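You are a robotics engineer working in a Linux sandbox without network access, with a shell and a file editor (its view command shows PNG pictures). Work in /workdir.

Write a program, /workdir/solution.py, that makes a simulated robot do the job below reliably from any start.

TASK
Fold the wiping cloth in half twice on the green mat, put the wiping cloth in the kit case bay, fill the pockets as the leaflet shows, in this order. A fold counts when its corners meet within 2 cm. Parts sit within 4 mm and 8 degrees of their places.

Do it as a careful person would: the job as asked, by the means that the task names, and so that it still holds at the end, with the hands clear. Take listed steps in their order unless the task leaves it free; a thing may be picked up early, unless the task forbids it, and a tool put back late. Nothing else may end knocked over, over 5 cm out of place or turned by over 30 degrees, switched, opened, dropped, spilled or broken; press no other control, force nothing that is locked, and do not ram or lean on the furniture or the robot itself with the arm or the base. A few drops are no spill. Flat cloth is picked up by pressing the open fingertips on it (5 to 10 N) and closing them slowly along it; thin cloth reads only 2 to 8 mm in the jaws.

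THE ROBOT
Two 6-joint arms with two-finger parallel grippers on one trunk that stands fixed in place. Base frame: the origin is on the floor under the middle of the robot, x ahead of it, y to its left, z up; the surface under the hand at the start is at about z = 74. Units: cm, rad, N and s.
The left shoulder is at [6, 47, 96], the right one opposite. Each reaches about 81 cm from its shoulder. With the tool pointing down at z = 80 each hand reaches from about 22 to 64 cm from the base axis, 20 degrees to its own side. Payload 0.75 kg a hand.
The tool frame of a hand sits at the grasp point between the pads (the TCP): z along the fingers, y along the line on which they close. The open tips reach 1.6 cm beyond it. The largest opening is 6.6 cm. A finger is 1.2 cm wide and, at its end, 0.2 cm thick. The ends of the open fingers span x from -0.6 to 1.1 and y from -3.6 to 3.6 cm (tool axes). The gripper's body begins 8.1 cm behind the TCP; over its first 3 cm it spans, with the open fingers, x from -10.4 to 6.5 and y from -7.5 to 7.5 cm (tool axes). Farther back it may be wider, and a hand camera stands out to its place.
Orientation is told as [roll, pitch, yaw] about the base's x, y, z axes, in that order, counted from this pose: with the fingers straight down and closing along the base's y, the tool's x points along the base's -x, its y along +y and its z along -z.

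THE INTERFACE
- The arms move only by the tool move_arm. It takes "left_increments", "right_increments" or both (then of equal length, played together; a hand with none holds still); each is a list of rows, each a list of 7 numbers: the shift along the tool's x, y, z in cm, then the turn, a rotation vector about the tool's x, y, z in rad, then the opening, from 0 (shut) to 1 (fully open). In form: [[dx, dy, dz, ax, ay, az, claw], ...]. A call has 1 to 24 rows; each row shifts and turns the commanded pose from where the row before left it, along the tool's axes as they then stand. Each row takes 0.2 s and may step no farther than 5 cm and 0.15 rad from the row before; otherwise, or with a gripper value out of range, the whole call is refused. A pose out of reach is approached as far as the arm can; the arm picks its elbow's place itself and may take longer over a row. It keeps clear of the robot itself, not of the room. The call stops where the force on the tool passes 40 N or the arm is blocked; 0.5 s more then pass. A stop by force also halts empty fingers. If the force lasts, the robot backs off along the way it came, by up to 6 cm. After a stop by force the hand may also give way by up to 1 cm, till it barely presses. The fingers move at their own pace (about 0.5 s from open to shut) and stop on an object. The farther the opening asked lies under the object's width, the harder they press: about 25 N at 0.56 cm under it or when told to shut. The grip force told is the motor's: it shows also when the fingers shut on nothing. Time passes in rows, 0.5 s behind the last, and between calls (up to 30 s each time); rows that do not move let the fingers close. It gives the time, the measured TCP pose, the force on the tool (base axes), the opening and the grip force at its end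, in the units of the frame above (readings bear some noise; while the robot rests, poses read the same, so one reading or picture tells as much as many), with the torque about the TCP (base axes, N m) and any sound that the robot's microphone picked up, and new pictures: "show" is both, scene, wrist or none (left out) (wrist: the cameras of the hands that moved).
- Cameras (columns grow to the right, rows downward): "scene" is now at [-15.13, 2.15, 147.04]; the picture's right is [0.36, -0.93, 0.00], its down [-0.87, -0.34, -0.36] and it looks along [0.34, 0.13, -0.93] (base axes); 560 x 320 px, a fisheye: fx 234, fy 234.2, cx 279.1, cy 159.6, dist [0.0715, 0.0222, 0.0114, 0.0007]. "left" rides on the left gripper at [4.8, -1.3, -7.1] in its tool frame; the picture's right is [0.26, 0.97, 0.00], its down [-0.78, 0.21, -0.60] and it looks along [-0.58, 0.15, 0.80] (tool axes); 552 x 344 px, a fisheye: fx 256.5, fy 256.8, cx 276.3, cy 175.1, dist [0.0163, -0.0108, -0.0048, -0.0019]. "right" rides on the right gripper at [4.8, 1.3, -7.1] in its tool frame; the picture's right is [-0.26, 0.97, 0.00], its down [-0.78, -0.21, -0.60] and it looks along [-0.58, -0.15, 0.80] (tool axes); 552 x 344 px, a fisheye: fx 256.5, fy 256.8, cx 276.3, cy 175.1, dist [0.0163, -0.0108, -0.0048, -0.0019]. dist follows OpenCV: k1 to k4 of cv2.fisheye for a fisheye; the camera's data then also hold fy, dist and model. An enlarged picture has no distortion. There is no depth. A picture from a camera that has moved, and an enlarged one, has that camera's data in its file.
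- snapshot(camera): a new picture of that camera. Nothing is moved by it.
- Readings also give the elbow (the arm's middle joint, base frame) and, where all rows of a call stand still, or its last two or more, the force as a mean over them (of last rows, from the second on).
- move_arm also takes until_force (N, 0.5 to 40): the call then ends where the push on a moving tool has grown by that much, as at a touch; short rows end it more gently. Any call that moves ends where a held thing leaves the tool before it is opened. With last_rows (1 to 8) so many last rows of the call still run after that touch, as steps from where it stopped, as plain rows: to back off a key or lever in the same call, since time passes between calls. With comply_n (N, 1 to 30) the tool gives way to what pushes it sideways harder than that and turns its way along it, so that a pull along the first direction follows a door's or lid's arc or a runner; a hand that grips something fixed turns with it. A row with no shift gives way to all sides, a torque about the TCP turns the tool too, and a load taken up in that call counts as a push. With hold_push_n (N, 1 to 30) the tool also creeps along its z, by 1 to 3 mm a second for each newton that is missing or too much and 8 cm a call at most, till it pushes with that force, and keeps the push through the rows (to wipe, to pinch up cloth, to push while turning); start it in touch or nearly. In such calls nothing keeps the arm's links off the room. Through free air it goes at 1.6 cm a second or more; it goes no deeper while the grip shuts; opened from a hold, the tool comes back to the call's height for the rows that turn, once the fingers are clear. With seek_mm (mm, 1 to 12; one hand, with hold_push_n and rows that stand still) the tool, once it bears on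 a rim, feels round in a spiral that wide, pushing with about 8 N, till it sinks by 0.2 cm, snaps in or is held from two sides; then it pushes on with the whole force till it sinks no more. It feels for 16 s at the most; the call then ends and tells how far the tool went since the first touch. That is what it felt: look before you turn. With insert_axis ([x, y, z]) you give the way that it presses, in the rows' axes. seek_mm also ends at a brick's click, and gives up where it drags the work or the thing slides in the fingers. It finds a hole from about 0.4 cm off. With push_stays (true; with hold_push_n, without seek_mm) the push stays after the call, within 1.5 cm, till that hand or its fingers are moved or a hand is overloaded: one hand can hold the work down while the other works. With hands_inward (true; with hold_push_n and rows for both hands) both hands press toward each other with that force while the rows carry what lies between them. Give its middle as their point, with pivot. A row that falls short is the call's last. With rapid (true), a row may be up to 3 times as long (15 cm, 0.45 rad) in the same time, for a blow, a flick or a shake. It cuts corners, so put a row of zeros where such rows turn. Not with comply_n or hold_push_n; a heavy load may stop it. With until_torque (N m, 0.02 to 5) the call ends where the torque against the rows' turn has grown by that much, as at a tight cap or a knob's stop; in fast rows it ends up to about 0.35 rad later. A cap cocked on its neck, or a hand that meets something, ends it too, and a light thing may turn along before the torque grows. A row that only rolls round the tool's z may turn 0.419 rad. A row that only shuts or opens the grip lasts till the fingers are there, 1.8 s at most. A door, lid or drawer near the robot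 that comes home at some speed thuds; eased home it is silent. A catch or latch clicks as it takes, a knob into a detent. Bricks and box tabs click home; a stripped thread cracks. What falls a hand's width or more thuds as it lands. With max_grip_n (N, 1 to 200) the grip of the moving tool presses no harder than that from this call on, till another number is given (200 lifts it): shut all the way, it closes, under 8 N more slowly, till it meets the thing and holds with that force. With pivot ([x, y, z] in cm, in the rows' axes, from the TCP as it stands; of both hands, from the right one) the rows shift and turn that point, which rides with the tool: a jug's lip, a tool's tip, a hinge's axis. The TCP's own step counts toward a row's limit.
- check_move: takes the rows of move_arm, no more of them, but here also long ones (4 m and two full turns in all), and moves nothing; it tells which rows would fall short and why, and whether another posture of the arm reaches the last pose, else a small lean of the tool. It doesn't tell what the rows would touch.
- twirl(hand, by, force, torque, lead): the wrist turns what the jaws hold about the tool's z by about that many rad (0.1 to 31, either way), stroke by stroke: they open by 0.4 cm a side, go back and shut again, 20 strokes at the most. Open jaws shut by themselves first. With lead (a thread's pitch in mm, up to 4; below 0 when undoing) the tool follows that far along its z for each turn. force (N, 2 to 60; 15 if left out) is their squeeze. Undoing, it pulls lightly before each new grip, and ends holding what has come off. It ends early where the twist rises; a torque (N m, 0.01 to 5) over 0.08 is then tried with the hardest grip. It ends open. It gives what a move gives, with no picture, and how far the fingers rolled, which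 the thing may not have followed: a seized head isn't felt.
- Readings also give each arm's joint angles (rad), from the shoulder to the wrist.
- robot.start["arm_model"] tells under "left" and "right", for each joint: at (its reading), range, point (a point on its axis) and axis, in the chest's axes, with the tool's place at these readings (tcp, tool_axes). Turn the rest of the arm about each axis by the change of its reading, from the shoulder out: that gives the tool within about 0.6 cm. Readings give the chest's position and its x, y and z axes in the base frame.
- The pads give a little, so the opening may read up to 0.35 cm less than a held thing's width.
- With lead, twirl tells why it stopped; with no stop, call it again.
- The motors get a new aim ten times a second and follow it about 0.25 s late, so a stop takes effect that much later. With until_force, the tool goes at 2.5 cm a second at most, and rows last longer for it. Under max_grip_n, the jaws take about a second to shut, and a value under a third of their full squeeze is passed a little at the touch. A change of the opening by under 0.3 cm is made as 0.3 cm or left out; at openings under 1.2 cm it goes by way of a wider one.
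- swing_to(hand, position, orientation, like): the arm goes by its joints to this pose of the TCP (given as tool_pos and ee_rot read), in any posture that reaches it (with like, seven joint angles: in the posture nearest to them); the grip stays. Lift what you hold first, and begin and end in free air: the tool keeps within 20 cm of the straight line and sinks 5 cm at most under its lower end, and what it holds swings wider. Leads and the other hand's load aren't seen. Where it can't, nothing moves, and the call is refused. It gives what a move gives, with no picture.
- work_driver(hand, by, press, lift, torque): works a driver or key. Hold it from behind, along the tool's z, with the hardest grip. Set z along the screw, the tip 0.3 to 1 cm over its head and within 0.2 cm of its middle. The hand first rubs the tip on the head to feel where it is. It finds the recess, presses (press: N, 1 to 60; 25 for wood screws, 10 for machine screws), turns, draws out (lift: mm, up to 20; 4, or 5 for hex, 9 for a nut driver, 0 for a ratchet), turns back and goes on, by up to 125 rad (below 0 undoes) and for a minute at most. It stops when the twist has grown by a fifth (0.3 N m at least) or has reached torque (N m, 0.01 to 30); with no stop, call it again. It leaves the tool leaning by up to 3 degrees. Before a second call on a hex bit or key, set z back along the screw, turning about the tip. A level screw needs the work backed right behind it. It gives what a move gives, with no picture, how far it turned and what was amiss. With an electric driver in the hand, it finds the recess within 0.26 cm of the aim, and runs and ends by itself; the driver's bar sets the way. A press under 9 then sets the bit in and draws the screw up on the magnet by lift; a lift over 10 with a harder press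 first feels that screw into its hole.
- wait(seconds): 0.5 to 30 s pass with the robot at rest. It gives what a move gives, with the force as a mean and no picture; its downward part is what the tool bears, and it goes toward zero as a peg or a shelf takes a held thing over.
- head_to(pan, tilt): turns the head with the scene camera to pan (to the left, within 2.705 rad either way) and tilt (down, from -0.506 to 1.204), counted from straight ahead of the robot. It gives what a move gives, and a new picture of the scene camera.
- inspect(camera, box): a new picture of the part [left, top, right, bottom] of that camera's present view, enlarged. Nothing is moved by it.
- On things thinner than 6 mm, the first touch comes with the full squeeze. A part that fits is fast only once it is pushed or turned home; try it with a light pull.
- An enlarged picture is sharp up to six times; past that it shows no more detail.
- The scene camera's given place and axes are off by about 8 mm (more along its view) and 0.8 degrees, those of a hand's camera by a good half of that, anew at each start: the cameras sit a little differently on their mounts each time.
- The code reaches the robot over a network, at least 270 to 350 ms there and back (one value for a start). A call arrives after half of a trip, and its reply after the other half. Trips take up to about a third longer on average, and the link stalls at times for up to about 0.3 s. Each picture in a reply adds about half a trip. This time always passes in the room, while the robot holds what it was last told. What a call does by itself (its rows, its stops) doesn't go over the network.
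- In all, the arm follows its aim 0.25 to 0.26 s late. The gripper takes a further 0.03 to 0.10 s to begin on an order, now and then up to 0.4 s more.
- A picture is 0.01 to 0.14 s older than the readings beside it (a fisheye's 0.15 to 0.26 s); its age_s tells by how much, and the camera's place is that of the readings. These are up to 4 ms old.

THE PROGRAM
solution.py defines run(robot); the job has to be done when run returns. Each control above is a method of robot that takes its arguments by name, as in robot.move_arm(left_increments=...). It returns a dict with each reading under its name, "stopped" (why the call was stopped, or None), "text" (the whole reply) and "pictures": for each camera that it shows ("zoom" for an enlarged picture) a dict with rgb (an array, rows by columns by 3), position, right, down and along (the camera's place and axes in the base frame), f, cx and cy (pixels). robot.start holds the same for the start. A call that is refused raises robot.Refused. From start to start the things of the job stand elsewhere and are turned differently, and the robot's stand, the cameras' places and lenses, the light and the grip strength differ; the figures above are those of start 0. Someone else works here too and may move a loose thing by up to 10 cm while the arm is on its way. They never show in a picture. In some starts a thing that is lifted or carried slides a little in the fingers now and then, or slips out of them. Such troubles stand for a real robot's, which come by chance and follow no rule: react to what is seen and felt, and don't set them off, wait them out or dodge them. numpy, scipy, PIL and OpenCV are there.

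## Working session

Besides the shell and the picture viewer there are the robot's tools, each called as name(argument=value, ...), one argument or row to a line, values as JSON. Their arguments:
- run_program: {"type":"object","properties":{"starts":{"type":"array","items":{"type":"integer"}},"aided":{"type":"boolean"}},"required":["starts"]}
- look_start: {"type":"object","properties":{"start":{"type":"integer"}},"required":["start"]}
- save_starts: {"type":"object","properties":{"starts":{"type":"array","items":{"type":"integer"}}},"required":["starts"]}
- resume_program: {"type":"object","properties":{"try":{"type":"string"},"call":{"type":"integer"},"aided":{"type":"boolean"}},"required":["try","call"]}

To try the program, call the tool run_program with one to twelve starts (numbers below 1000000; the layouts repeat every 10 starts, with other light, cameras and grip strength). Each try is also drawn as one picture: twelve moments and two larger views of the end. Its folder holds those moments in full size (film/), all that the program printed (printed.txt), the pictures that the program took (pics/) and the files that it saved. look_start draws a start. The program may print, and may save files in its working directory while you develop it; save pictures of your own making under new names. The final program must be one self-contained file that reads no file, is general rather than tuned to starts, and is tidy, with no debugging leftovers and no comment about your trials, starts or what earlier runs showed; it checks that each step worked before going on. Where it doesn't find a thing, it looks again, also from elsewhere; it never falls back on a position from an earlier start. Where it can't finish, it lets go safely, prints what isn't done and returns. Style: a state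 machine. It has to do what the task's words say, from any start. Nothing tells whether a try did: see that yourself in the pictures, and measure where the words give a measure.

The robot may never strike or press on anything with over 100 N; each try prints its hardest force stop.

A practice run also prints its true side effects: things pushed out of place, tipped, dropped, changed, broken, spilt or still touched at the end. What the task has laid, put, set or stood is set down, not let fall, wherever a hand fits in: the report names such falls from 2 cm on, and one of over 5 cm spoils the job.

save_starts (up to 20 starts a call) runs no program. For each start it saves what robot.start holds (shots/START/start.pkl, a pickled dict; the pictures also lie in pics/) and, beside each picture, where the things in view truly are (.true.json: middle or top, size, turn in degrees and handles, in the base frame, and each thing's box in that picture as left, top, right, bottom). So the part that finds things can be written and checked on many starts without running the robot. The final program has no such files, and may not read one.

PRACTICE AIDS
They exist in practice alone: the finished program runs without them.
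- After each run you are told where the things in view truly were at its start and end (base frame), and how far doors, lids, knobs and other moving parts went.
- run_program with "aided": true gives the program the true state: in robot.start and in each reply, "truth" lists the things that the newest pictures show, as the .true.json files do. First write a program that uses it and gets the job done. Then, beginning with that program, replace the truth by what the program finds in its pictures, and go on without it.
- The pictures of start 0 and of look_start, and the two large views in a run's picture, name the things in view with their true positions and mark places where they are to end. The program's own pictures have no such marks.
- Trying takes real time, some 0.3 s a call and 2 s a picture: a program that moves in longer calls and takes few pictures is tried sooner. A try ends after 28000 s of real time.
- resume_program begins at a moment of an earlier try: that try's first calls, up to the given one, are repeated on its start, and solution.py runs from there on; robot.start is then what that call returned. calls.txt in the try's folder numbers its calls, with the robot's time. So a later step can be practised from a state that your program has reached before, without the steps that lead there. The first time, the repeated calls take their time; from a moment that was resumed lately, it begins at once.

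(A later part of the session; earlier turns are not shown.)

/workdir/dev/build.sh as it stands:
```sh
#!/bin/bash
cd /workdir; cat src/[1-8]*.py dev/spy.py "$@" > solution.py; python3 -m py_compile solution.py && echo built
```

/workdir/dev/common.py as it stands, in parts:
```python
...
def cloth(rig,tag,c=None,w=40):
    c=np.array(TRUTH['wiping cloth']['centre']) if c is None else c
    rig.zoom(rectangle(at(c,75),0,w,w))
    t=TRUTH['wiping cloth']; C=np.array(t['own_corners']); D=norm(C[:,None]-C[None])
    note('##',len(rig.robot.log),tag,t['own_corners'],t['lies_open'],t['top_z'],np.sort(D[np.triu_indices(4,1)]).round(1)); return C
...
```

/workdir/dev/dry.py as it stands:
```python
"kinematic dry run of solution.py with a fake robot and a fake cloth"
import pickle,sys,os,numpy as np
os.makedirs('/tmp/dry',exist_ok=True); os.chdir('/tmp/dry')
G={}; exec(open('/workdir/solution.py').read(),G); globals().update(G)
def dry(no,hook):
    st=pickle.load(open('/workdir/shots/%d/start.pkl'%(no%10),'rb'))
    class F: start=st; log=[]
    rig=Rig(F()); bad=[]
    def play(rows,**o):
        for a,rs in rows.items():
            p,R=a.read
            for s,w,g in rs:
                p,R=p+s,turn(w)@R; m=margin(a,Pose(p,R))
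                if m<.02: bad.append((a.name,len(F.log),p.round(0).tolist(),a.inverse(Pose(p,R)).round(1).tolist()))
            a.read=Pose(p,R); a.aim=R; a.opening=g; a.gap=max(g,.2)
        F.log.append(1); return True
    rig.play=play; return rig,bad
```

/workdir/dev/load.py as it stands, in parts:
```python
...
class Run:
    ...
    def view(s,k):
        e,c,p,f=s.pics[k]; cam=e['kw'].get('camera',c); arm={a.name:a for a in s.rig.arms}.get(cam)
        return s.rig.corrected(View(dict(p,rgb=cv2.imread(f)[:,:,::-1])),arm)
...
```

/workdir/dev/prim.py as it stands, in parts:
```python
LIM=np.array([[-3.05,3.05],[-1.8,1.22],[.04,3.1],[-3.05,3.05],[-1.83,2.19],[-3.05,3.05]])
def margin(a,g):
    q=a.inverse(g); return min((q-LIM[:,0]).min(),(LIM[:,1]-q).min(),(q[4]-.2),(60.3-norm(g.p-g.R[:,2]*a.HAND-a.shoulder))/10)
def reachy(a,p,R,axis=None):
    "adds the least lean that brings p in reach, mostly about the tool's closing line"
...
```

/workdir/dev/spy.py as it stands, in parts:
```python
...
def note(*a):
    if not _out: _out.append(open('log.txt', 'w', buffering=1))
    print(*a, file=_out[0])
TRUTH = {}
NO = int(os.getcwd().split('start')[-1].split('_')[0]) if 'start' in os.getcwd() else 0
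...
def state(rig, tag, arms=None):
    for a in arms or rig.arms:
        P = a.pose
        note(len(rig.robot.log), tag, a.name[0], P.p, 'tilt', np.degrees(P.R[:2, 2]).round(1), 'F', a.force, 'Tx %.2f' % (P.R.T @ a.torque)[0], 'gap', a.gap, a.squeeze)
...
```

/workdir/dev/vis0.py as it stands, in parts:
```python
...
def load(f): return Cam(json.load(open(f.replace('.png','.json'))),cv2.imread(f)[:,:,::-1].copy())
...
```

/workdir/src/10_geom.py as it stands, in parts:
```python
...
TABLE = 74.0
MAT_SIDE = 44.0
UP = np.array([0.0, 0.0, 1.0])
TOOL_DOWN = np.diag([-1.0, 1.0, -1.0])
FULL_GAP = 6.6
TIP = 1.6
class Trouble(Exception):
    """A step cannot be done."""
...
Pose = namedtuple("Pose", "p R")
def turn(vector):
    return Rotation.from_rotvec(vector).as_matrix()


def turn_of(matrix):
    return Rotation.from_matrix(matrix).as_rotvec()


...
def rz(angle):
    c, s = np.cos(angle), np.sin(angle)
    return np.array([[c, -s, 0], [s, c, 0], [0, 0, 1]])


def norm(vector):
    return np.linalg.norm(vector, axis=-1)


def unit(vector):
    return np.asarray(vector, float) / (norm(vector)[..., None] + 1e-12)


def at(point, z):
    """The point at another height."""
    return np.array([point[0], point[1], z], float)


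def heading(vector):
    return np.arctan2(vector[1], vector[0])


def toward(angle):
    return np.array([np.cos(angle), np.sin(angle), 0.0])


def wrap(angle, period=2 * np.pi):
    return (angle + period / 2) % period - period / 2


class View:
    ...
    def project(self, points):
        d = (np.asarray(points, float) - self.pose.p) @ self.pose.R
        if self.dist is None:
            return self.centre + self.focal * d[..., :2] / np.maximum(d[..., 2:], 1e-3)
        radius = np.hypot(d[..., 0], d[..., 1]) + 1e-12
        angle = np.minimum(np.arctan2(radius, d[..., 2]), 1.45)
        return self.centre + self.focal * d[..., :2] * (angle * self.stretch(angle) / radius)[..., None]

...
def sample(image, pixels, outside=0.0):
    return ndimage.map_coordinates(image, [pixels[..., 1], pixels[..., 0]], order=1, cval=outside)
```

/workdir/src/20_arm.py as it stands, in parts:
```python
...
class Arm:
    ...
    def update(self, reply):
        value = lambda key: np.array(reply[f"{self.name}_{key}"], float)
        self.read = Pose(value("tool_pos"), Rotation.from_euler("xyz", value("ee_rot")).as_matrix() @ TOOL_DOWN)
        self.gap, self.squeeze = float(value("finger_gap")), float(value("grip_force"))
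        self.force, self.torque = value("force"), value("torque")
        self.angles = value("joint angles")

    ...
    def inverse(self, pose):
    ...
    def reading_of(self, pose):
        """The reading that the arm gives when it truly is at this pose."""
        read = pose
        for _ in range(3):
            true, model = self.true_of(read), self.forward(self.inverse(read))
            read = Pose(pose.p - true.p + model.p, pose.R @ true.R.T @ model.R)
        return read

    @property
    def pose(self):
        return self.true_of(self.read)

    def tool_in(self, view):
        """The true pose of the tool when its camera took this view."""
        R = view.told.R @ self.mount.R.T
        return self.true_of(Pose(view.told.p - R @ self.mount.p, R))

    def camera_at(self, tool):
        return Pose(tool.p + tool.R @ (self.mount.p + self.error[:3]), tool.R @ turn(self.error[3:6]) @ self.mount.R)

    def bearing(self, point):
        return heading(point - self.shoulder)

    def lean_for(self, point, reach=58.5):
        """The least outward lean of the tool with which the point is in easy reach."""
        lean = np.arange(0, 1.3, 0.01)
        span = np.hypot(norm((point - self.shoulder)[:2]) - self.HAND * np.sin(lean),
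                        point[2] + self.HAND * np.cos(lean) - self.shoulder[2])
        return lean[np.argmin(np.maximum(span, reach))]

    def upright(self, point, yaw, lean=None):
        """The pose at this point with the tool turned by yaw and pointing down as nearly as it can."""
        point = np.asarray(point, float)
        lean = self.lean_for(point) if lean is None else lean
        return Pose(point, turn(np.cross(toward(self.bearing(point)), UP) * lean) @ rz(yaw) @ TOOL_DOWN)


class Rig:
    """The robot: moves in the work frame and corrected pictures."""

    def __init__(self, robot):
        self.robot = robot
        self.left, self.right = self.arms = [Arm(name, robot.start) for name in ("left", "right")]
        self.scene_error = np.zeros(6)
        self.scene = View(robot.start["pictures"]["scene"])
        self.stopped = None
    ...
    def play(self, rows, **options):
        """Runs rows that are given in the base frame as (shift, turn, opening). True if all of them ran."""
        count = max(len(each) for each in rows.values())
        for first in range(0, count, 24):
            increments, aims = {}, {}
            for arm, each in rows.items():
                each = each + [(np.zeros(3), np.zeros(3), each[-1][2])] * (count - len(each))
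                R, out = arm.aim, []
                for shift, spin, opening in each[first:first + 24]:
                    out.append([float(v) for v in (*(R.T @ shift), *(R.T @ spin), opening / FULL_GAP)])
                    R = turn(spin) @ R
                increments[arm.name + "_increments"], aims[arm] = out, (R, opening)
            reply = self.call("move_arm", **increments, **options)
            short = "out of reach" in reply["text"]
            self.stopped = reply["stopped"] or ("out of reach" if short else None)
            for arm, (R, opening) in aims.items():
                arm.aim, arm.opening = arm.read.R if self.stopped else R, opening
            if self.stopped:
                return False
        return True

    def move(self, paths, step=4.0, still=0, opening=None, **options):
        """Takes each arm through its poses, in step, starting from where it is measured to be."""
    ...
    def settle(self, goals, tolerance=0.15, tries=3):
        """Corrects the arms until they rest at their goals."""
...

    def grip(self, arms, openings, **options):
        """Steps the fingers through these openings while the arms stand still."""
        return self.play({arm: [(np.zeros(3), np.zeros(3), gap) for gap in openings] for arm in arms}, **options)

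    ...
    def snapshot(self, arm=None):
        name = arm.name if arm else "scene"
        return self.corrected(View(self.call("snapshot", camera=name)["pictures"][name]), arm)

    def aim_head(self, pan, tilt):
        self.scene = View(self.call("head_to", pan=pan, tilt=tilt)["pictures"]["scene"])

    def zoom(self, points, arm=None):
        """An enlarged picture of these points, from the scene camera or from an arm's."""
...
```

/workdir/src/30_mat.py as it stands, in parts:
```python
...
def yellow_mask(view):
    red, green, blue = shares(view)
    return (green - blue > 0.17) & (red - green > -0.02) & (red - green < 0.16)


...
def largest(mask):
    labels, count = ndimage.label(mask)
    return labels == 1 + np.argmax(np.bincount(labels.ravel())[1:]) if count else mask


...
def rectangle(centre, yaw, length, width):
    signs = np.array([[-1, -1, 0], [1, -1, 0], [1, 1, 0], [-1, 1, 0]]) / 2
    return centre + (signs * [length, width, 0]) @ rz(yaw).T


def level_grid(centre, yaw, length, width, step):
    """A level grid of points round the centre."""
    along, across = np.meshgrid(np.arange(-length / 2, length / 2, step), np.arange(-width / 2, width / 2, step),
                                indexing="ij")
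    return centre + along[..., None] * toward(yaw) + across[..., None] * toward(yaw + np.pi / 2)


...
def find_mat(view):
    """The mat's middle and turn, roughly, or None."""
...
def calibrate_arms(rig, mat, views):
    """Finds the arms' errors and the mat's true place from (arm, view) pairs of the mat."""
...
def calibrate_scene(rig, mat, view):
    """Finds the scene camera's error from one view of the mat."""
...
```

```bash
cd /workdir; python3 - <<'E'
import re
s=open('src/10_geom.py').read()
s=s.replace('''def wrap(angle''','''def left_of(direction):
    return np.cross(UP, direction)


def tilt(direction, angle):
    """The turn that swings a downward tool's fingertips toward this level direction."""
    return turn(np.cross(direction, UP) * angle)


def tipped(tip, R):
    """The pose that has its fingertips at this point."""
    return Pose(tip - R[:, 2] * TIP, R)


def raised(pose, height):
    return Pose(pose.p + UP * height, pose.R)


def wrap(angle''')
s=s.replace("UP = np.array([0.0, 0.0, 1.0])","AHEAD, LEFT, UP = np.eye(3)\nSTILL = np.zeros(3)")
open('src/10_geom.py','w').write(s)
s=open('src/20_arm.py').read()
a=s.index('    def lean_for'); b=s.index('class Rig')
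s=s[:a]+'''    @property
    def tip(self):
        pose = self.pose
        return pose.p + pose.R[:, 2] * TIP

    def reaches(self, pose):
        return norm(pose.p - pose.R[:, 2] * self.HAND - self.shoulder) < 59 and self.inverse(pose)[1] < 1.16

    def lean_for(self, tips, R, direction, least=0.0):
        """The least lean toward this direction with which the fingertips reach all these points."""
        for lean in np.arange(least, 1.2, 0.02):
            if all(self.reaches(tipped(tip, tilt(direction, lean) @ R)) for tip in tips):
                return lean
        raise Trouble(f"the {self.name} hand cannot reach {np.round(tips[0])}")

    def reaching(self, tip, R):
        """The pose with the fingertips at this point, leaned outward from R as far as the reach needs."""
        out, closing = toward(self.bearing(tip)), unit(at(R[:, 1], 0))
        direction = unit(out - 0.5 * closing * (out @ closing))
        return tipped(tip, tilt(direction, self.lean_for([tip], R, direction)) @ R)

    def upright(self, point, yaw, least=0.0):
        """The pose at this point with the tool turned by yaw and pointing down as nearly as it can."""
        point, R = np.asarray(point, float), rz(yaw) @ TOOL_DOWN
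        out = toward(self.bearing(point))
        return Pose(point, tilt(out, self.lean_for([point - UP * TIP], R, out, least)) @ R)


'''+s[b:]
s=s.replace('''    def grip(self, arms''','''    def follow(self, plans, **options):
        """Plays each arm's (pose, opening) steps as they stand, from wherever it is."""
        rows = {}
        for arm, plan in plans.items():
            reads = [arm.reading_of(pose) for pose, _ in plan]
            rows[arm] = [(b.p - a.p, turn_of(b.R @ a.R.T), opening)
                         for a, b, (_, opening) in zip(reads, reads[1:], plan[1:])]
        return self.play(rows, **options)

    def grip(self, arms''')
s=s.replace("(np.zeros(3), np.zeros(3),","(STILL, STILL,")
open('src/20_arm.py','w').write(s)
E
cat > src/40_cloth.py <<'E'


# ---------------------------------------------------------------- seeing the cloth

class Cloth:
    """The cloth's outline as the scene camera shows it."""

    STEP = 0.15

    def __init__(self, rig, centre, span=50.0, height=0.2):
        self.view = rig.zoom(rectangle(at(centre, TABLE), 0, span, span))
        grid = level_grid(at(centre, TABLE + height), 0, span, span, self.STEP)
        mask = sample(yellow_mask(self.view).astype(np.float32), self.view.project(grid)) > 0.5
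        self.points = grid[largest(ndimage.binary_opening(mask, iterations=2))] * [1, 1, 0]
        self.area = len(self.points) * self.STEP ** 2
        if self.area < 30:
            raise Trouble("the cloth is not in view")
        middle, sides, angle = cv2.minAreaRect(self.points[:, :2].astype(np.float32))
        self.centre = at(middle, 0)
        self.length, self.width = max(sides), min(sides)
        self.yaw = np.radians(angle) + (np.pi / 2 if sides[1] > sides[0] else 0)

    def axis(self, direction):
        """The direction along the cloth's sides that is nearest to this one."""
        return toward(heading(direction) + wrap(self.yaw - heading(direction), np.pi / 2))

    def corner(self, direction):
        return self.points[np.argmax(self.points @ direction)]

    def edge(self, point, direction):
        """Where the line through this point leaves the cloth in this direction."""
        offsets = self.points - point
        return point + direction * (offsets[abs(offsets @ left_of(direction)) < 0.6] @ direction).max()


# ---------------------------------------------------------------- handling cloth

def park(rig, arms=None):
    rig.move({arm: [arm.upright([34, 33 * arm.side, 98], -0.9 * arm.side)] for arm in arms or rig.arms})


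def withdraw(rig, arms):
    """Takes the hands up and outward, then out of the scene camera's way."""
    rig.move({arm: [arm.reaching(at(arm.tip + [1, 4 * arm.side, 0], 90), arm.pose.R)] for arm in arms})
    park(rig, arms)


def press_on(rig, goals, opening, force):
    """Lowers the fingertips onto the cloth and presses them on it."""
    for height, step in ((6, 3.0), (2.2, 2.0), (1.2, 0.5), (0.4, 0.4)):
        rig.move({arm: [raised(goal, height)] for arm, goal in goals.items()}, step, still=1, opening=opening)
    rig.grip(goals, [opening] * 8, hold_push_n=force)


def closing_gaps(opening, last=0.0):
    return [*np.linspace(opening, 1.3, int((opening - 1.3) / 0.45) + 1), last, last, last]


def pinch(rig, plans, force):
    """Presses the open fingers on the cloth and closes them along it, by each arm's (pose, opening) steps."""
    opening = next(iter(plans.values()))[0][1]
    press_on(rig, {arm: plan[0][0] for arm, plan in plans.items()}, opening, force)
    for _ in range(4):
        if rig.follow(plans, hold_push_n=force):
            break
        plans = {arm: plan[min(sum(gap > arm.gap for _, gap in plan[1:]), len(plan) - 3):]
                 for arm, plan in plans.items()}


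def edge_pinch_plan(edge, inward, R, opening, thickness, most, margin=0.9, last=0.0):
    """Steps in which one finger stays on the cloth while the other sweeps its edge in along the mat."""
    pinned = at(edge, TABLE) + inward * (opening - margin)
    plan = []
    for gap in closing_gaps(opening, last):
        angle = min(np.arcsin(min(thickness / max(gap, 1.3), 1)), most)
        height = (max(gap, 0.5) / 2 + 0.2) * np.sin(angle) + 0.5 * abs(R[2, 0])
        plan.append((tipped(pinned - inward * gap / 2 * np.cos(angle) + UP * height, tilt(inward, angle) @ R), gap))
    return plan


def across(arm, tips, closing, least=0.0):
    """The tool's turn with a level closing line, leaned inward about that line as far as the reach needs."""
    inward = left_of(closing) * -np.sign(left_of(closing)[1]) * arm.side
    R = rz(heading(inward)) @ TOOL_DOWN
    return tilt(inward, arm.lean_for([tip + UP * height for tip in tips for height in (0, 5)], R, inward, least)) @ R


def let_go(rig, shifts, openings):
    """Opens the fingers step by step, each hand shifting by half of its opening along its direction."""
    rig.play({arm: [(direction * step / 2, STILL, opening) for step, opening in zip(np.diff([0, *openings]), openings)]
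              for arm, direction in shifts.items()})


def slide(rig, holds, centre, goal, angle, thickness, stretch=0.04):
    """Slides the cloth under a shut fingertip of each hand, turning it about its centre."""
    steps = np.linspace(0, 1, int(max(abs(angle) * 12, norm((goal - centre)[:2])) / 1.2) + 3)
    plans = {}
    for arm, hold in holds.items():
        tips = [at(centre + (goal - centre) * t + rz(angle * t) @ (hold - centre) * (1 + stretch * min(1, 4 * t)),
                   TABLE + thickness) for t in steps]
        R, out = rz(-1.2 * arm.side) @ TOOL_DOWN, toward(arm.bearing(tips[-1]))
        R = tilt(out, arm.lean_for(tips, R, out)) @ R
        plans[arm] = [(tipped(tip, R), 0.0) for tip in tips + tips[-1:]]
    press_on(rig, {arm: plan[0][0] for arm, plan in plans.items()}, 0.0, 4)
    rig.follow(plans, hold_push_n=4)
    rig.move({arm: [raised(arm.pose, 10)] for arm in holds}, step=2)
    withdraw(rig, holds)


def fold_by_hanging(rig, cloth, goal):
    """Lifts the cloth by the middle of its sides, so that its halves hang together, and lays it down so."""
    ahead = cloth.axis(AHEAD)
    corners = np.array([cloth.corner(ahead * a + left_of(ahead) * b) for a, b in ((1, 1), (1, -1), (-1, -1), (-1, 1))])
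    centre, diagonals = corners.mean(0), unit(corners[:2] - corners[2:])
    ahead, half = unit(diagonals.sum(0)), norm(corners - corners.mean(0)).mean() / np.sqrt(2)
    offsets = {arm: left_of(ahead) * arm.side * (half - 1.9) for arm in rig.arms}
    turns = {arm: across(arm, [at(centre + offsets[arm], TABLE)], ahead) for arm in rig.arms}
    pinch(rig, {arm: [(tipped(at(centre + offsets[arm], TABLE + 0.15), turns[arm]), gap) for gap in closing_gaps(OPT['op1'])]
                for arm in rig.arms}, 6)

    def go(*stations, **options):
        rig.move({arm: [arm.reaching(at(point + rz(-heading(ahead) * turned) @ offsets[arm] * 0.99, TABLE + height),
                                     tilt(AHEAD, lean) @ rz(-heading(ahead) * turned) @ turns[arm])
                        for point, height, turned, lean in stations] for arm in rig.arms}, **options)

    go((centre, 7, 0, 0), step=1.5, still=1)
    state(rig, 'LIFT')
    if min(arm.gap for arm in rig.arms) < 0.1:
        return False
    drop = half - 1.7
    end = goal - AHEAD * (half / 2 - 1.85)
    begin = end + AHEAD * (drop + 3)
    go((centre, drop + 4, 0, 0), step=2)
    go(*[(centre + (begin - centre) * t, drop + 4, t, 0) for t in (0.25, 0.5, 0.75, 1)], step=2, still=3)
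    go((begin, drop + 0.9, 1, 0), (end + AHEAD * (drop - 2), drop - 2.4, 1, 0.08), (end + AHEAD * drop / 2, drop / 2, 1, 0.28),
       (end + AHEAD * 2, 2.6, 1, 0.4), (end, 1.1, 1, 0.4), step=1.2, still=1)
    let_go(rig, {arm: -AHEAD for arm in rig.arms}, (1.5, 2.6, 2.6))
    go((end - AHEAD * 3.2, 2.6, 1, 0.4), (end - AHEAD * 4.2, 10, 1, 0.4), step=1.2)
    withdraw(rig, rig.arms)
    return True


def fold_over(rig, cloth):
    """Takes the far end of the strip, whose open side is on the right, and lays it on the near end."""
    ahead = cloth.axis(AHEAD)
    left = left_of(ahead)
    far, near, spine = cloth.corner(ahead - left), cloth.corner(-ahead - left), cloth.corner(ahead + left)
    insets = {rig.right: OPT['inset'], rig.left: (spine - far) @ left - OPT['spine']}
    if OPT['single']: del insets[rig.left]
    edges = {arm: cloth.edge(far + left * inset, ahead) for arm, inset in insets.items()}
    turns = {arm: across(arm, [at(edge, TABLE)], ahead, OPT['side']) for arm, edge in edges.items()}
    rig.move({arm: [arm.reaching(at(edge - ahead * 6 + left * arm.side * 4, 88), turns[arm])] for arm, edge in edges.items()}, opening=OPT['op2'])
    pinch(rig, {arm: edge_pinch_plan(edge, -ahead, turns[arm], OPT['op2'], 0.35, 0.15, last=OPT['last']) for arm, edge in edges.items()}, 7)
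    holds = {arm: at(arm.tip + left * arm.side * 0.2, 0) for arm in edges}
    note('depth', [round((edges[a] - holds[a]) @ ahead, 1) for a in edges])
    rig.move({arm: [raised(arm.pose, 5)] for arm in edges}, step=1.5, still=1)
    state(rig, 'LIFT', edges)
    if min(arm.gap for arm in edges) < 0.1:
        return False
    normal = unit(far - near)
    ends = {arm: hold - 2 * normal * ((hold - (far + near) / 2) @ normal) + ahead * OPT['short'] + left * OPT['dy'] for arm, hold in holds.items()}

    def go(*stations, shift=STILL, **options):
        rig.move({arm: [arm.reaching(at(hold + (ends[arm] + shift - hold) * part, TABLE + height), tilt(ahead, lean) @ turns[arm])
                        for part, height, lean in stations] for arm, hold in holds.items()}, **options)

    lead = OPT['lead']
    go((0.15, 6, 0), (0.45, 7.3, lead / 2), (0.7, 6.6, lead * 0.7), step=1.5, still=1)
    shift = Cloth(rig, near + ahead * 6 + left * 6, 28).corner(-ahead - left) - near
    note('shift', shift)
    go((0.88, 5.2, lead), (0.98, 3.7, lead), shift=shift, step=1.5, still=1)
    go((1, 2.6, lead), shift=shift, step=0.7, still=1)
    go((1, 1.8, lead), shift=shift, step=0.5, still=1)
    let_go(rig, {arm: tilt(ahead, lead) @ ahead for arm in holds}, (1.5, 2.8, 3.4, 3.4))
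    go((1, 4.9, lead), shift=shift - ahead * 1.7, step=1)
    go((1, 11.5, lead * 0.7), shift=shift - ahead * 2.2, step=1.5)
    withdraw(rig, holds)
    return True


def twist(rig, centre, goal, angle):
    """Turns and shifts the folded cloth under the right hand's open fingertips."""
    arm = rig.right
    steps = np.linspace(0, 1, int(max(abs(angle) / 0.1, norm((goal - centre)[:2]))) + 3)
    plan = []
    for t in [*steps, 1]:
        tip = at(centre + (goal - centre) * t, TABLE + 0.7)
        R = rz(0.2 + angle * (t - 0.5)) @ TOOL_DOWN
        out = unit(at(R[:, 0], 0)) * np.sign(R[:, 0] @ (tip - arm.shoulder))
        plan.append((tipped(tip, tilt(out, arm.lean_for([tip], R, out)) @ R), FULL_GAP))
    press_on(rig, {arm: plan[0][0]}, FULL_GAP, 5)
    rig.follow({arm: plan}, hold_push_n=5)
    rig.move({arm: [raised(arm.pose, 10)]}, step=2)
    withdraw(rig, [arm])


def draw_into_bay(rig, cloth, bay, entry, half):
    """Takes the folded cloth by its open end and draws it over the case's rim, so that it never hangs."""
    arm = rig.right
    out = cloth.axis(entry)
    corner = cloth.corner(out + left_of(out))
    edge = cloth.edge(corner - left_of(out) * OPT['inset3'], out)
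    R = rz(heading(left_of(out))) @ TOOL_DOWN
    rig.move({arm: [arm.reaching(at(edge, 88), R)]}, opening=FULL_GAP)
    Q = tilt(left_of(out), arm.lean_for([at(edge, TABLE)], R, left_of(out))) @ R
    pinch(rig, {arm: edge_pinch_plan(edge, -out, Q, OPT['op3'], OPT['thick3'], 0.45, last=OPT['last3'])}, 10)
    hold = at(arm.tip, 0)
    depth, aside = (edge - hold) @ out, (hold - cloth.centre) @ left_of(out)
    note('depth', depth, aside)
    rig.zoom([arm.tip + UP * z + out * x for z in (-2, 4) for x in (-6, 6)], arm)
    line = at(bay, 0) + left_of(entry) * (aside - 0.5)
    rim, end = line - entry * half, line + entry * (min(half - 1.2, 9.5) - depth)
    angle = wrap(heading(entry) - heading(out))

    def pose(point, height, turned=1, lead=0.4):
        return arm.reaching(at(point, TABLE + height), rz(angle * turned) @ tilt(out, -lead) @ R)

    rig.move({arm: [pose(hold + out * 0.5, 5, 0)]}, step=1, still=1)
    state(rig, 'LIFT', [arm]); look(rig, 'lift3', hold - out * 4, 30)
    rig.move({arm: [pose(rim - entry * 2.5, 5.8)]}, step=1.2, still=1)
    rig.settle({arm: pose(rim - entry * 2.5, 5.8)}, 0.4)
    rig.move({arm: [pose(rim + entry * 6, 5.5)]}, step=1.2, still=1); look(rig, 'half3', rim, 36)
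    rig.move({arm: [pose(end - entry * 3, 4.2, 1, 0.3), pose(end, 3.3, 1, 0.3)]}, step=1.2, still=1); look(rig, 'in3', bay, 36)
    rig.move({arm: [pose(end + entry * 0.3, 1.6, 1, 0.3)]}, step=1, still=1)
    let_go(rig, {arm: entry}, (1.8, 3.0, 3.4, 3.4))
    rig.move({arm: [pose(end + entry * 2.6, 5.5, 1, 0.3), pose(end + entry * 3, 14, 1, 0.3)]}, step=1.2)
    rig.move({arm: [arm.upright([25, -55, 102], 0)]})
E
cat > dev/base.py <<'E'
OPT=dict(op1=4.3,inset=1.8,spine=1.8,single=0,side=.55,op2=5.2,last=0.,short=.5,dy=0.,lead=.45,inset3=8,op3=6.6,thick3=1.1,last3=0.)
def survey(rig):
    rig.move({a:[a.upright([30,45*a.side,106],0)] for a in rig.arms})
    rig.aim_head(0,0.8)
    sc=rig.zoom(rectangle(np.array([46,4,74.]),0,56,62)); mat=find_mat(sc); V=[]
    for dx,dy,z,yaw,lean in ((-14,16,100,0,0),(-16,16,89,0,0),(-6,16,92,.7,.55),(0,17,92,2.6,0),(0,26,97,2.0,0),(-14,17,89,1.5,0)):
        rig.move({a:[a.upright(at(mat,z)+[dx,dy*a.side,0],-yaw*a.side,lean)] for a in rig.arms},still=3)
        V+=[(a,rig.snapshot(a)) for a in rig.arms]
    mat,ag=calibrate_arms(rig,mat,V); ag2=calibrate_scene(rig,mat,sc)
    note('mat',mat*[1,1,57.3],ag,ag2,'rise',rig.left.rise,'dq',*[np.degrees(a.error[6:]) for a in rig.arms])
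    pickle.dump((mat,rig.scene_error,[(a.error,a.rise) for a in rig.arms]),open('cal.pkl','wb'))
    return mat
def spread(C):
    D=norm(C[:,None]-C[None]); E=norm((C[:,None]-C[None])[...,:2])
    return 'pairs %s diag %s xy %.1f'%(np.array([D[0,3],D[1,2],D[0,1],D[2,3]]).round(1),np.array([D[0,2],D[1,3]]).round(1),E.max())
def tell(rig,tag):
    t=TRUTH['wiping cloth']; C=np.array(t['own_corners'])
    note('##',len(rig.robot.log),tag,t['own_corners'],t['lies_open'],t['top_z'],spread(C)); return C
def look(rig,tag,c,w=40):
    rig.zoom(rectangle(at(c,75),0,w,w)); return tell(rig,tag)
def rel(C,yaw=0): return ((C-at(C[1:3].mean(0),74))@rz(yaw)).round(1).tolist()
def true_bay():
    B=np.array(TRUTH['kit case bay']['top']); k=(B-TRUTH['kit case']['centre'])*[1,1,0]; ax=unit(left_of(k))
    to=min([ax,-ax,unit(k),-unit(k)],key=lambda x:abs(wrap(heading(x)+1.571))); return B,to,12.2 if abs(to@ax)>.5 else 9.7
def first(rig,mat,Y):
    park(rig); c=Cloth(rig,mat,54); tell(rig,'start'); note('seen',c.centre,c.length,c.width,c.area)
    goal=np.array([42.,Y,0])
    if not fold_by_hanging(rig,c,goal): return
    c=Cloth(rig,goal,44); C=tell(rig,'fold1'); note('MISS1',(C[3]-C[0])[:2].round(1),(C[2]-C[1])[:2].round(1))
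    y=c.axis(LEFT); goal=np.array([max(mat[0]-5,41),Y,0])
    slide(rig,{a:c.centre+y*a.side*11 for a in rig.arms},c.centre,goal,-heading(y)-.1,.3)
    c=Cloth(rig,goal,44); C=tell(rig,'turned'); note('MISS1',(C[3]-C[0])[:2].round(1),(C[2]-C[1])[:2].round(1),'seen',c.corner(AHEAD-LEFT)[:2],c.corner(-AHEAD-LEFT)[:2],heading(c.axis(AHEAD)).round(2))
    return c
def second(rig,c):
    p=c.centre-AHEAD*8
    if not fold_over(rig,c): return
    c=Cloth(rig,p,32,.4); C=tell(rig,'fold2'); note('MISS2',rel(C),spread(C)); return c
def third(rig,c):
    B,to,half=true_bay(); goal=at(B-to*(half+17),0)
    twist(rig,c.centre,goal,wrap(heading(to)-heading(c.axis(-AHEAD))))
    c=Cloth(rig,goal,32,.4); C=tell(rig,'twisted'); note('MISST',rel(C,heading(-to)),spread(C),wrap(heading(to)-heading(c.axis(to))).round(2))
    draw_into_bay(rig,c,B,to,half); C=look(rig,'bay',B,36); note('MISS3',rel(C,heading(-to)),spread(C),TRUTH['wiping cloth']['lies_open'])
E
cat > dev/f1.py <<'E'
def main(robot):
    rig=Rig(robot); mat=survey(rig); v=NO//10%10; Y=[7,2,2,3,3,2,3,4.5,2,2][NO%10]
    var=[dict(),dict(inset=5,side=.68),dict(inset=7,single=1,side=0),dict(op2=6.3),dict(inset=5,side=.68,op2=6.3),dict(last=.4,last3=.6)][v%6]
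    var['inset3']=[8,4][NO//100%2]; OPT.update(var); note('VAR',var)
    c=first(rig,mat,Y); c=c and second(rig,c); c and third(rig,c)
E
cat > dev/k.py <<'E'
exec(open('/workdir/dev/dry.py').read())
import json,glob,traceback
def fake(centre,l,w,yaw=0):
    c=Cloth0.__new__(Cloth0); c.points=level_grid(at(centre,0),yaw,l,w,.2).reshape(-1,3); c.centre=at(centre,0); c.length,c.width,c.yaw,c.area=l,w,yaw,l*w; return c
Cloth0=Cloth
for no in range(10):
    T={t['name']:t for t in (lambda j:j if isinstance(j,list) else j['things'])(json.load(open(glob.glob('/workdir/shots/%d/pics/*scene*.true.json'%no)[0])))}
    if 'kit case bay' not in T: print('no bay',no); continue
    rig,bad=dry(no,None); G['TRUTH'].update(T); G['Rig']=lambda r:rig; G['note']=lambda *a:None; rig.zoom=lambda *a:None
    mat=np.array(T['green mat']['top']); G['survey']=lambda r:mat; C=np.array(T['wiping cloth']['own_corners']); O=dict(OPT)
    for G["NO"] in [no+10*v for v in map(int,sys.argv[1:])]:
        n=[0]; G['OPT'].update(O)
        def cl(rig,c,*a):
            n[0]+=1; k=n[0]
            if k==1: return fake(C.mean(0),32.3,32.3,heading(C[2]-C[1]))
            if k==2: return fake(c,16,32.3)
            if k==3: cl.c=c; return fake(c,32.3,16)
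            if k==4: return fake(cl.c,32.3,16)
            if k==5: return fake(c,16,16)
            return fake(c,16,16,heading(G['true_bay']()[1]))
        G['Cloth']=cl
        try: G['main'](None)
        except Exception: print(no,G['NO'],traceback.format_exc()[-420:])
        seen=set()
        for b in bad:
            if b[:2] not in seen: print(no,G['NO'],n,b); seen.add(b[:2])
        bad.clear()
E
cat > /tmp/p.py <<'E'
s=open('/workdir/dev/dry.py').read()
if 'def margin' not in s:
    s=s.replace("def dry(",'''LIM=np.array([[-3.05,3.05],[-1.8,1.22],[.04,3.1],[-3.05,3.05],[-1.83,2.19],[-3.05,3.05]])
def margin(a,g):
    q=a.inverse(g); return min((q-LIM[:,0]).min(),(LIM[:,1]-q).min(),(q[4]-.2),(60.3-norm(g.p-g.R[:,2]*a.HAND-a.shoulder))/10)
def dry(''')
    open('/workdir/dev/dry.py','w').write(s)
E
python3 /tmp/p.py; dev/build.sh dev/base.py dev/f1.py; cp dev/k.py /tmp/k.py; python3 /tmp/k.py 0 1 2 2>&1 | cut -c1-200 | head -60
```

```text
built
0 0 Traceback (most recent call last):
  File "/tmp/k.py", line 22, in <module>
    try: G['main'](None)
         ~~~~~~~~~^^^^^^
  File "<string>", line 790, in main
  File "<string>", line 779, in second
  File "<string>", line 632, in fold_over
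  File "<string>", line 566, in across
  File "<string>", line 224, in lean_for
Trouble: the right hand cannot reach [60.  1. 74.]

0 10 Traceback (most recent call last):
  File "/tmp/k.py", line 22, in <module>
    try: G['main'](None)
         ~~~~~~~~~^^^^^^
  File "<string>", line 790, in main
  File "<string>", line 779, in second
  File "<string>", line 632, in fold_over
  File "<string>", line 566, in across
  File "<string>", line 224, in lean_for
Trouble: the right hand cannot reach [60.  4. 74.]

0 20 Traceback (most recent call last):
  File "/tmp/k.py", line 22, in <module>
    try: G['main'](None)
         ~~~~~~~~~^^^^^^
  File "<string>", line 790, in main
  File "<string>", line 779, in second
  File "<string>", line 632, in fold_over
  File "<string>", line 566, in across
  File "<string>", line 224, in lean_for
Trouble: the right hand cannot reach [60.  6. 74.]

1 1 Traceback (most recent call last):
  File "/tmp/k.py", line 22, in <module>
    try: G['main'](None)
         ~~~~~~~~~^^^^^^
  File "<string>", line 790, in main
  File "<string>", line 779, in second
  File "<string>", line 632, in fold_over
  File "<string>", line 566, in across
  File "<string>", line 224, in lean_for
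Trouble: the right hand cannot reach [60.  1. 74.]

1 11 Traceback (most recent call last):
  File "/tmp/k.py", line 22, in <module>
    try: G['main'](None)
         ~~~~~~~~~^^^^^^
  File "<string>", line 790, in main
  File "<string>", line 779, in second
  File "<string>", line 632, in fold_over
  File "<string>", line 566, in across
  File "<string>", line 224, in lean_for
Trouble: the right hand cannot reach [60. -1. 74.]

1 21 Traceback (most recent call last):
  File "/tmp/k.py", line 22, in <module>
    try: G['main'](None)
         ~~~~~~~~~^^^^^^
  File "<string>", line 790, in main
```

```bash
cd /workdir; python3 - <<'E'
s=open('src/40_cloth.py').read()
s=s.replace("def fold_over(rig, cloth):","def fold_over(rig, cloth, nearest):")
s=s.replace('''    normal = unit(far - near)
''','''    pull = ahead * np.clip(nearest - near[0], 0, 4)
    far, near, holds = far + pull, near + pull, {arm: hold + pull for arm, hold in holds.items()}
    normal = unit(far - near)
''')
s=s.replace('''    go((0.15, 6, 0), (0.45''','''    go((0, 3, 0), step=1.2, still=1)
    go((0.15, 6, 0), (0.45''')
s=s.replace("tips = [at(centre + (goal - centre) * t + rz","tips = [at(centre + (goal - centre) * t * t + rz")
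open('src/40_cloth.py','w').write(s)
s=open('dev/base.py').read()
s=s.replace("goal=np.array([max(mat[0]-5,41),Y,0])","goal=np.array([40.3,-.5,0])").replace("def second(rig,c):","def second(rig,c,mat):").replace("fold_over(rig,c)","fold_over(rig,c,mat[0]-20.5)").replace("p=c.centre-AHEAD*8","p=c.centre-AHEAD*6")
open('dev/base.py','w').write(s)
E
sed -i 's/second(rig,c)/second(rig,c,mat)/' dev/f1.py; sed -i 's/traceback.format_exc()\[-420:\]/" ".join(traceback.format_exc().split()[-40:])[-190:]/' dev/k.py; dev/build.sh dev/base.py dev/f1.py; cp dev/k.py /tmp/k.py; python3 /tmp/k.py 0 1 2 2>&1 | cut -c1-200 | head -50
```

```text
built
0 0 [6] ('right', 34, [38.0, -8.0, 82.0], [0.8, 0.5, 1.9, 0.9, 0.2, -1.7])
0 0 [6] ('left', 34, [34.0, 7.0, 81.0], [-0.9, 0.5, 2.1, -2.4, 0.3, -3.1])
0 0 [6] ('left', 35, [28.0, 7.0, 78.0], [-1.0, 0.5, 2.2, -3.0, 0.4, -2.6])
0 0 [6] ('left', 36, [28.0, 7.0, 77.0], [-1.0, 0.5, 2.2, -3.0, 0.4, -2.6])
0 0 [6] ('right', 38, [29.0, -8.0, 78.0], [1.1, 0.5, 2.2, -2.8, 0.2, 2.1])
0 0 [6] ('left', 38, [28.0, 7.0, 79.0], [-1.1, 0.5, 2.2, -3.1, 0.4, -2.6])
0 0 [6] ('right', 39, [27.0, -8.0, 81.0], [1.1, 0.3, 2.2, -2.4, 0.1, 1.8])
0 0 [6] ('left', 39, [27.0, 7.0, 81.0], [-1.1, 0.4, 2.3, -3.0, 0.3, -2.6])
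0 0 [6] ('right', 40, [27.0, -10.0, 89.0], [1.0, 0.1, 2.2, 0.2, 0.2, -0.8])
0 0 [6] ('left', 40, [27.0, 9.0, 89.0], [-1.0, 0.1, 2.3, -1.5, 0.2, 2.2])
0 10 >", line 782, in second File "<string>", line 632, in fold_over File "<string>", line 566, in across File "<string>", line 224, in lean_for Trouble: the right hand cannot reach [56. -4. 74.]
0 20 >", line 782, in second File "<string>", line 632, in fold_over File "<string>", line 566, in across File "<string>", line 224, in lean_for Trouble: the right hand cannot reach [56. -2. 74.]
1 1 >", line 782, in second File "<string>", line 632, in fold_over File "<string>", line 566, in across File "<string>", line 224, in lean_for Trouble: the right hand cannot reach [56. -2. 74.]
1 11 >", line 782, in second File "<string>", line 632, in fold_over File "<string>", line 566, in across File "<string>", line 224, in lean_for Trouble: the right hand cannot reach [56. -4. 74.]
1 21 >", line 782, in second File "<string>", line 632, in fold_over File "<string>", line 566, in across File "<string>", line 224, in lean_for Trouble: the right hand cannot reach [56. -2. 74.]
2 2 >", line 782, in second File "<string>", line 632, in fold_over File "<string>", line 566, in across File "<string>", line 224, in lean_for Trouble: the right hand cannot reach [56. -2. 74.]
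2 12 >", line 782, in second File "<string>", line 632, in fold_over File "<string>", line 566, in across File "<string>", line 224, in lean_for Trouble: the right hand cannot reach [56. -4. 74.]
2 22 >", line 782, in second File "<string>", line 632, in fold_over File "<string>", line 566, in across File "<string>", line 224, in lean_for Trouble: the right hand cannot reach [56. -2. 74.]
3 3 >", line 782, in second File "<string>", line 632, in fold_over File "<string>", line 566, in across File "<string>", line 224, in lean_for Trouble: the right hand cannot reach [56. -2. 74.]
3 13 >", line 782, in second File "<string>", line 632, in fold_over File "<string>", line 566, in across File "<string>", line 224, in lean_for Trouble: the right hand cannot reach [56. -4. 74.]
3 23 >", line 782, in second File "<string>", line 632, in fold_over File "<string>", line 566, in across File "<string>", line 224, in lean_for Trouble: the right hand cannot reach [56. -2. 74.]
4 4 >", line 782, in second File "<string>", line 632, in fold_over File "<string>", line 566, in across File "<string>", line 224, in lean_for Trouble: the right hand cannot reach [56. -2. 74.]
4 14 >", line 782, in second File "<string>", line 632, in fold_over File "<string>", line 566, in across File "<string>", line 224, in lean_for Trouble: the right hand cannot reach [56. -4. 74.]
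4 24 >", line 782, in second File "<string>", line 632, in fold_over File "<string>", line 566, in across File "<string>", line 224, in lean_for Trouble: the right hand cannot reach [56. -2. 74.]
5 5 >", line 782, in second File "<string>", line 632, in fold_over File "<string>", line 566, in across File "<string>", line 224, in lean_for Trouble: the right hand cannot reach [56. -2. 74.]
5 15 >", line 782, in second File "<string>", line 632, in fold_over File "<string>", line 566, in across File "<string>", line 224, in lean_for Trouble: the right hand cannot reach [56. -4. 74.]
5 25 >", line 782, in second File "<string>", line 632, in fold_over File "<string>", line 566, in across File "<string>", line 224, in lean_for Trouble: the right hand cannot reach [56. -2. 74.]
6 6 >", line 782, in second File "<string>", line 632, in fold_over File "<string>", line 566, in across File "<string>", line 224, in lean_for Trouble: the right hand cannot reach [56. -2. 74.]
6 16 >", line 782, in second File "<string>", line 632, in fold_over File "<string>", line 566, in across File "<string>", line 224, in lean_for Trouble: the right hand cannot reach [56. -4. 74.]
6 26 >", line 782, in second File "<string>", line 632, in fold_over File "<string>", line 566, in across File "<string>", line 224, in lean_for Trouble: the right hand cannot reach [56. -2. 74.]
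7 7 >", line 782, in second File "<string>", line 632, in fold_over File "<string>", line 566, in across File "<string>", line 224, in lean_for Trouble: the right hand cannot reach [56. -2. 74.]
7 17 >", line 782, in second File "<string>", line 632, in fold_over File "<string>", line 566, in across File "<string>", line 224, in lean_for Trouble: the right hand cannot reach [56. -4. 74.]
7 27 >", line 782, in second File "<string>", line 632, in fold_over File "<string>", line 566, in across File "<string>", line 224, in lean_for Trouble: the right hand cannot reach [56. -2. 74.]
8 8 >", line 782, in second File "<string>", line 632, in fold_over File "<string>", line 566, in across File "<string>", line 224, in lean_for Trouble: the right hand cannot reach [56. -2. 74.]
8 18 >", line 782, in second File "<string>", line 632, in fold_over File "<string>", line 566, in across File "<string>", line 224, in lean_for Trouble: the right hand cannot reach [56. -4. 74.]
8 28 >", line 782, in second File "<string>", line 632, in fold_over File "<string>", line 566, in across File "<string>", line 224, in lean_for Trouble: the right hand cannot reach [56. -2. 74.]
9 9 >", line 782, in second File "<string>", line 632, in fold_over File "<string>", line 566, in across File "<string>", line 224, in lean_for Trouble: the right hand cannot reach [56. -2. 74.]
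9 19 >", line 782, in second File "<string>", line 632, in fold_over File "<string>", line 566, in across File "<string>", line 224, in lean_for Trouble: the right hand cannot reach [56. -4. 74.]
9 29 >", line 782, in second File "<string>", line 632, in fold_over File "<string>", line 566, in across File "<string>", line 224, in lean_for Trouble: the right hand cannot reach [56. -2. 74.]
```

```bash
cd /workdir; sed -i 's/< 59 and self.inverse(pose)\[1\] < 1.16/< 59.3 and self.inverse(pose)[1] < 1.17/' src/20_arm.py
python3 - <<'E'
s=open('src/40_cloth.py').read()
s=s.replace("np.clip(nearest - near[0], 0, 4)","np.clip(nearest - near[0], 0, 5.5)").replace("across(arm, [at(edge, TABLE)], ahead, OPT['side'])","across(arm, [at(edge - ahead * 0.5, TABLE)], ahead, OPT['side'])")
open('src/40_cloth.py','w').write(s)
s=open('dev/base.py').read()
s=s.replace("goal=np.array([40.3,-.5,0])","goal=np.array([38.7,-.2-(OPT['inset']-1.8)/2,0])").replace("side=.55","side=.68").replace("lead=.45","lead=.27").replace("p=c.centre-AHEAD*6","p=c.centre-AHEAD*5")
open('dev/base.py','w').write(s)
E
sed -i 's/,side=.68//g' dev/f1.py; dev/build.sh dev/base.py dev/f1.py; python3 /tmp/k.py 0 1 2 2>&1 | cut -c1-200 | head -40
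```

```text
built
0 0 [6] ('right', 34, [29.0, -8.0, 79.0], [1.0, 0.4, 2.2, 2.4, 0.3, -3.0])
0 0 [6] ('left', 34, [28.0, 7.0, 79.0], [-1.0, 0.5, 2.2, -2.5, 0.3, 3.1])
0 0 [6] ('right', 35, [27.0, -8.0, 78.0], [1.0, 0.5, 2.2, 2.6, 0.3, 3.1])
0 0 [6] ('left', 35, [27.0, 7.0, 78.0], [-1.0, 0.5, 2.2, -2.6, 0.3, -3.1])
0 0 [6] ('right', 36, [27.0, -8.0, 77.0], [1.0, 0.5, 2.2, 2.6, 0.3, 3.0])
0 0 [6] ('left', 36, [27.0, 7.0, 77.0], [-1.0, 0.5, 2.2, -2.6, 0.3, -3.0])
0 0 [6] ('right', 37, [28.0, -8.0, 77.0], [1.0, 0.5, 2.2, 2.6, 0.3, 3.1])
0 0 [6] ('left', 37, [28.0, 7.0, 77.0], [-1.0, 0.5, 2.2, -2.6, 0.3, -3.1])
0 0 [6] ('right', 38, [28.0, -8.0, 78.0], [1.0, 0.5, 2.2, 2.5, 0.3, 3.1])
0 0 [6] ('left', 38, [28.0, 7.0, 78.0], [-1.0, 0.5, 2.2, -2.5, 0.3, -3.1])
0 0 [6] ('right', 39, [25.0, -8.0, 83.0], [1.0, 0.3, 2.3, 2.2, 0.2, -2.8])
0 0 [6] ('left', 39, [25.0, 7.0, 81.0], [-1.1, 0.3, 2.2, -2.4, 0.2, 3.0])
0 10 [6] ('right', 100, [28.0, -6.0, 79.0], [1.0, 0.5, 2.2, 2.5, 0.3, -3.1])
0 10 [6] ('left', 100, [28.0, 5.0, 79.0], [-1.0, 0.5, 2.1, -2.5, 0.2, 3.1])
0 10 [6] ('right', 101, [27.0, -6.0, 78.0], [1.0, 0.5, 2.2, 2.6, 0.3, 3.1])
0 10 [6] ('left', 101, [27.0, 5.0, 78.0], [-1.0, 0.5, 2.2, -2.5, 0.3, 3.1])
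0 10 [6] ('right', 102, [27.0, -6.0, 77.0], [1.0, 0.5, 2.2, 2.6, 0.3, 3.1])
0 10 [6] ('left', 102, [27.0, 5.0, 77.0], [-1.0, 0.5, 2.2, -2.6, 0.3, -3.1])
0 10 [6] ('right', 103, [28.0, -6.0, 77.0], [1.0, 0.5, 2.2, 2.6, 0.3, 3.1])
0 10 [6] ('left', 103, [28.0, 5.0, 77.0], [-1.0, 0.5, 2.1, -2.6, 0.3, -3.1])
0 10 [6] ('right', 104, [28.0, -6.0, 78.0], [1.0, 0.5, 2.2, 2.5, 0.3, -3.1])
0 10 [6] ('left', 104, [28.0, 5.0, 78.0], [-1.0, 0.5, 2.1, -2.5, 0.3, 3.1])
0 10 [6] ('right', 105, [25.0, -6.0, 81.0], [1.1, 0.4, 2.2, 2.4, 0.2, -3.0])
0 10 [6] ('left', 105, [25.0, 5.0, 81.0], [-1.1, 0.4, 2.2, -2.4, 0.2, 3.0])
0 20 [6] ('right', 166, [32.0, -5.0, 81.0], [1.0, 0.5, 1.9, 0.4, 0.2, -1.0])
0 20 [6] ('right', 167, [27.0, -5.0, 79.0], [1.1, 0.5, 2.0, 0.1, 0.1, -0.7])
0 20 [6] ('right', 168, [27.0, -5.0, 78.0], [1.1, 0.5, 2.0, 0.2, 0.0, -0.7])
0 20 [6] ('right', 169, [28.0, -5.0, 77.0], [1.1, 0.5, 2.0, 0.4, 0.0, -1.0])
0 20 [6] ('right', 170, [28.0, -5.0, 78.0], [1.1, 0.5, 2.0, 0.3, 0.1, -0.9])
0 20 [6] ('right', 171, [25.0, -5.0, 82.0], [1.1, 0.4, 2.1, -0.0, 0.1, -0.5])
1 1 [6] ('right', 34, [32.0, -5.0, 81.0], [1.0, 0.5, 1.9, 0.4, 0.2, -1.0])
1 1 [6] ('right', 35, [27.0, -5.0, 79.0], [1.1, 0.5, 2.0, 0.1, 0.1, -0.7])
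1 1 [6] ('right', 36, [27.0, -5.0, 78.0], [1.1, 0.5, 2.0, 0.2, 0.0, -0.7])
1 1 [6] ('right', 37, [28.0, -5.0, 77.0], [1.1, 0.5, 2.0, 0.4, 0.0, -1.0])
1 1 [6] ('right', 38, [28.0, -5.0, 78.0], [1.1, 0.5, 2.0, 0.3, 0.1, -0.9])
1 1 [6] ('right', 39, [25.0, -5.0, 82.0], [1.1, 0.4, 2.1, -0.0, 0.1, -0.5])
1 11 [6] ('right', 100, [29.0, -6.0, 80.0], [1.1, 0.5, 2.0, -0.1, 0.2, -0.5])
1 11 [6] ('right', 101, [27.0, -6.0, 79.0], [1.1, 0.5, 2.0, -0.2, 0.2, -0.3])
1 11 [6] ('right', 102, [27.0, -6.0, 78.0], [1.1, 0.5, 2.0, -0.3, 0.1, -0.2])
1 11 [6] ('right', 103, [28.0, -6.0, 77.0], [1.1, 0.5, 2.0, -0.3, 0.1, -0.3])
```

```bash
cd /workdir; python3 - <<'E'
s=open('src/40_cloth.py').read()
s=s.replace("def across(arm, tips, closing, least=0.0):","def across(arm, tips, closing, least=0.0, facing=1):").replace("R = rz(heading(inward)) @ TOOL_DOWN","R = rz(heading(inward * facing)) @ TOOL_DOWN")
s=s.replace("ahead, OPT['side']) for arm, edge in edges.items()}\n","ahead, OPT['side'], OPT['facing']) for arm, edge in edges.items()}\n    rig.move({arm: [arm.upright([36, 30 * arm.side, 98], 0.3 * arm.side * -OPT['facing'])] for arm in edges})\n")
s=s.replace('''    def go(*stations, shift=STILL, **options):
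        rig.move({arm: [arm.reaching(at(hold + (ends[arm] + shift - hold) * part, TABLE + height), tilt(ahead, lean) @ turns[arm])''','''    swings = {arm: turn_of(across(arm, [at(ends[arm], TABLE)], ahead, OPT['side'], OPT['facing']) @ turns[arm].T) for arm in holds}

    def go(*stations, shift=STILL, **options):
        rig.move({arm: [arm.reaching(at(hold + (ends[arm] + shift - hold) * part, TABLE + height), tilt(ahead, lean) @ turn(swings[arm] * part) @ turns[arm])''')
open('src/40_cloth.py','w').write(s)
s=open('dev/base.py').read()
s=s.replace("side=.68","side=.17,facing=-1")
open('dev/base.py','w').write(s)
s=open('dev/k.py').read()
s=s.replace("; O=dict(OPT)","").replace("Cloth0=Cloth","Cloth0=Cloth; O=dict(OPT)").replace("if b[:2] not in seen: print(no,G['NO'],n,b); seen.add(b[:2])","if (b[0],b[1]//4) not in seen: print(G['NO'],b); seen.add((b[0],b[1]//4))").replace("n=[0];","n=[0]; rig.robot.log.clear();")
open('dev/k.py','w').write(s)
E
sed -i 's/dict(inset=5/dict(side=.28,inset=5/g; s/single=1,side=0/single=1,side=0,facing=1/' dev/f1.py; dev/build.sh dev/base.py dev/f1.py; cp dev/k.py /tmp/k.py; python3 /tmp/k.py 0 1 2 2>&1 | cut -c1-200 | head -40
```

```text
built
0 ('right', 37, [27.0, -7.0, 78.0], [1.2, 0.5, 1.9, -0.4, 0.5, 3.0])
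0 ('left', 37, [27.0, 6.0, 77.0], [-1.2, 0.5, 1.9, 0.4, 0.5, -3.0])
1 ('right', 37, [27.0, -7.0, 78.0], [1.2, 0.5, 1.9, -0.4, 0.5, 3.0])
1 ('left', 37, [27.0, 6.0, 77.0], [-1.2, 0.5, 1.9, 0.4, 0.5, -3.0])
2 ('right', 37, [27.0, -7.0, 78.0], [1.2, 0.5, 1.9, -0.4, 0.5, 3.0])
2 ('left', 37, [27.0, 6.0, 77.0], [-1.2, 0.5, 1.9, 0.4, 0.5, -3.0])
3 ('right', 37, [27.0, -7.0, 78.0], [1.2, 0.5, 1.9, -0.4, 0.5, 3.0])
3 ('left', 37, [27.0, 6.0, 77.0], [-1.2, 0.5, 1.9, 0.4, 0.5, -3.0])
4 ('right', 37, [27.0, -7.0, 78.0], [1.2, 0.5, 1.9, -0.4, 0.5, 3.0])
4 ('left', 37, [27.0, 6.0, 77.0], [-1.2, 0.5, 1.9, 0.4, 0.5, -3.0])
5 ('right', 37, [27.0, -7.0, 78.0], [1.2, 0.5, 1.9, -0.4, 0.5, 3.0])
5 ('left', 37, [27.0, 6.0, 77.0], [-1.2, 0.5, 1.9, 0.4, 0.5, -3.0])
6 ('right', 37, [27.0, -7.0, 78.0], [1.2, 0.5, 1.9, -0.4, 0.5, 3.0])
6 ('left', 37, [27.0, 6.0, 77.0], [-1.2, 0.5, 1.9, 0.4, 0.5, -3.0])
7 ('right', 37, [27.0, -7.0, 78.0], [1.2, 0.5, 1.9, -0.4, 0.5, 3.0])
7 ('left', 37, [27.0, 6.0, 77.0], [-1.2, 0.5, 1.9, 0.4, 0.5, -3.0])
8 ('right', 37, [27.0, -7.0, 78.0], [1.2, 0.5, 1.9, -0.4, 0.5, 3.0])
8 ('left', 37, [27.0, 6.0, 77.0], [-1.2, 0.5, 1.9, 0.4, 0.5, -3.0])
9 ('right', 37, [27.0, -7.0, 78.0], [1.2, 0.5, 1.9, -0.4, 0.5, 3.0])
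9 ('left', 37, [27.0, 6.0, 77.0], [-1.2, 0.5, 1.9, 0.4, 0.5, -3.0])
```

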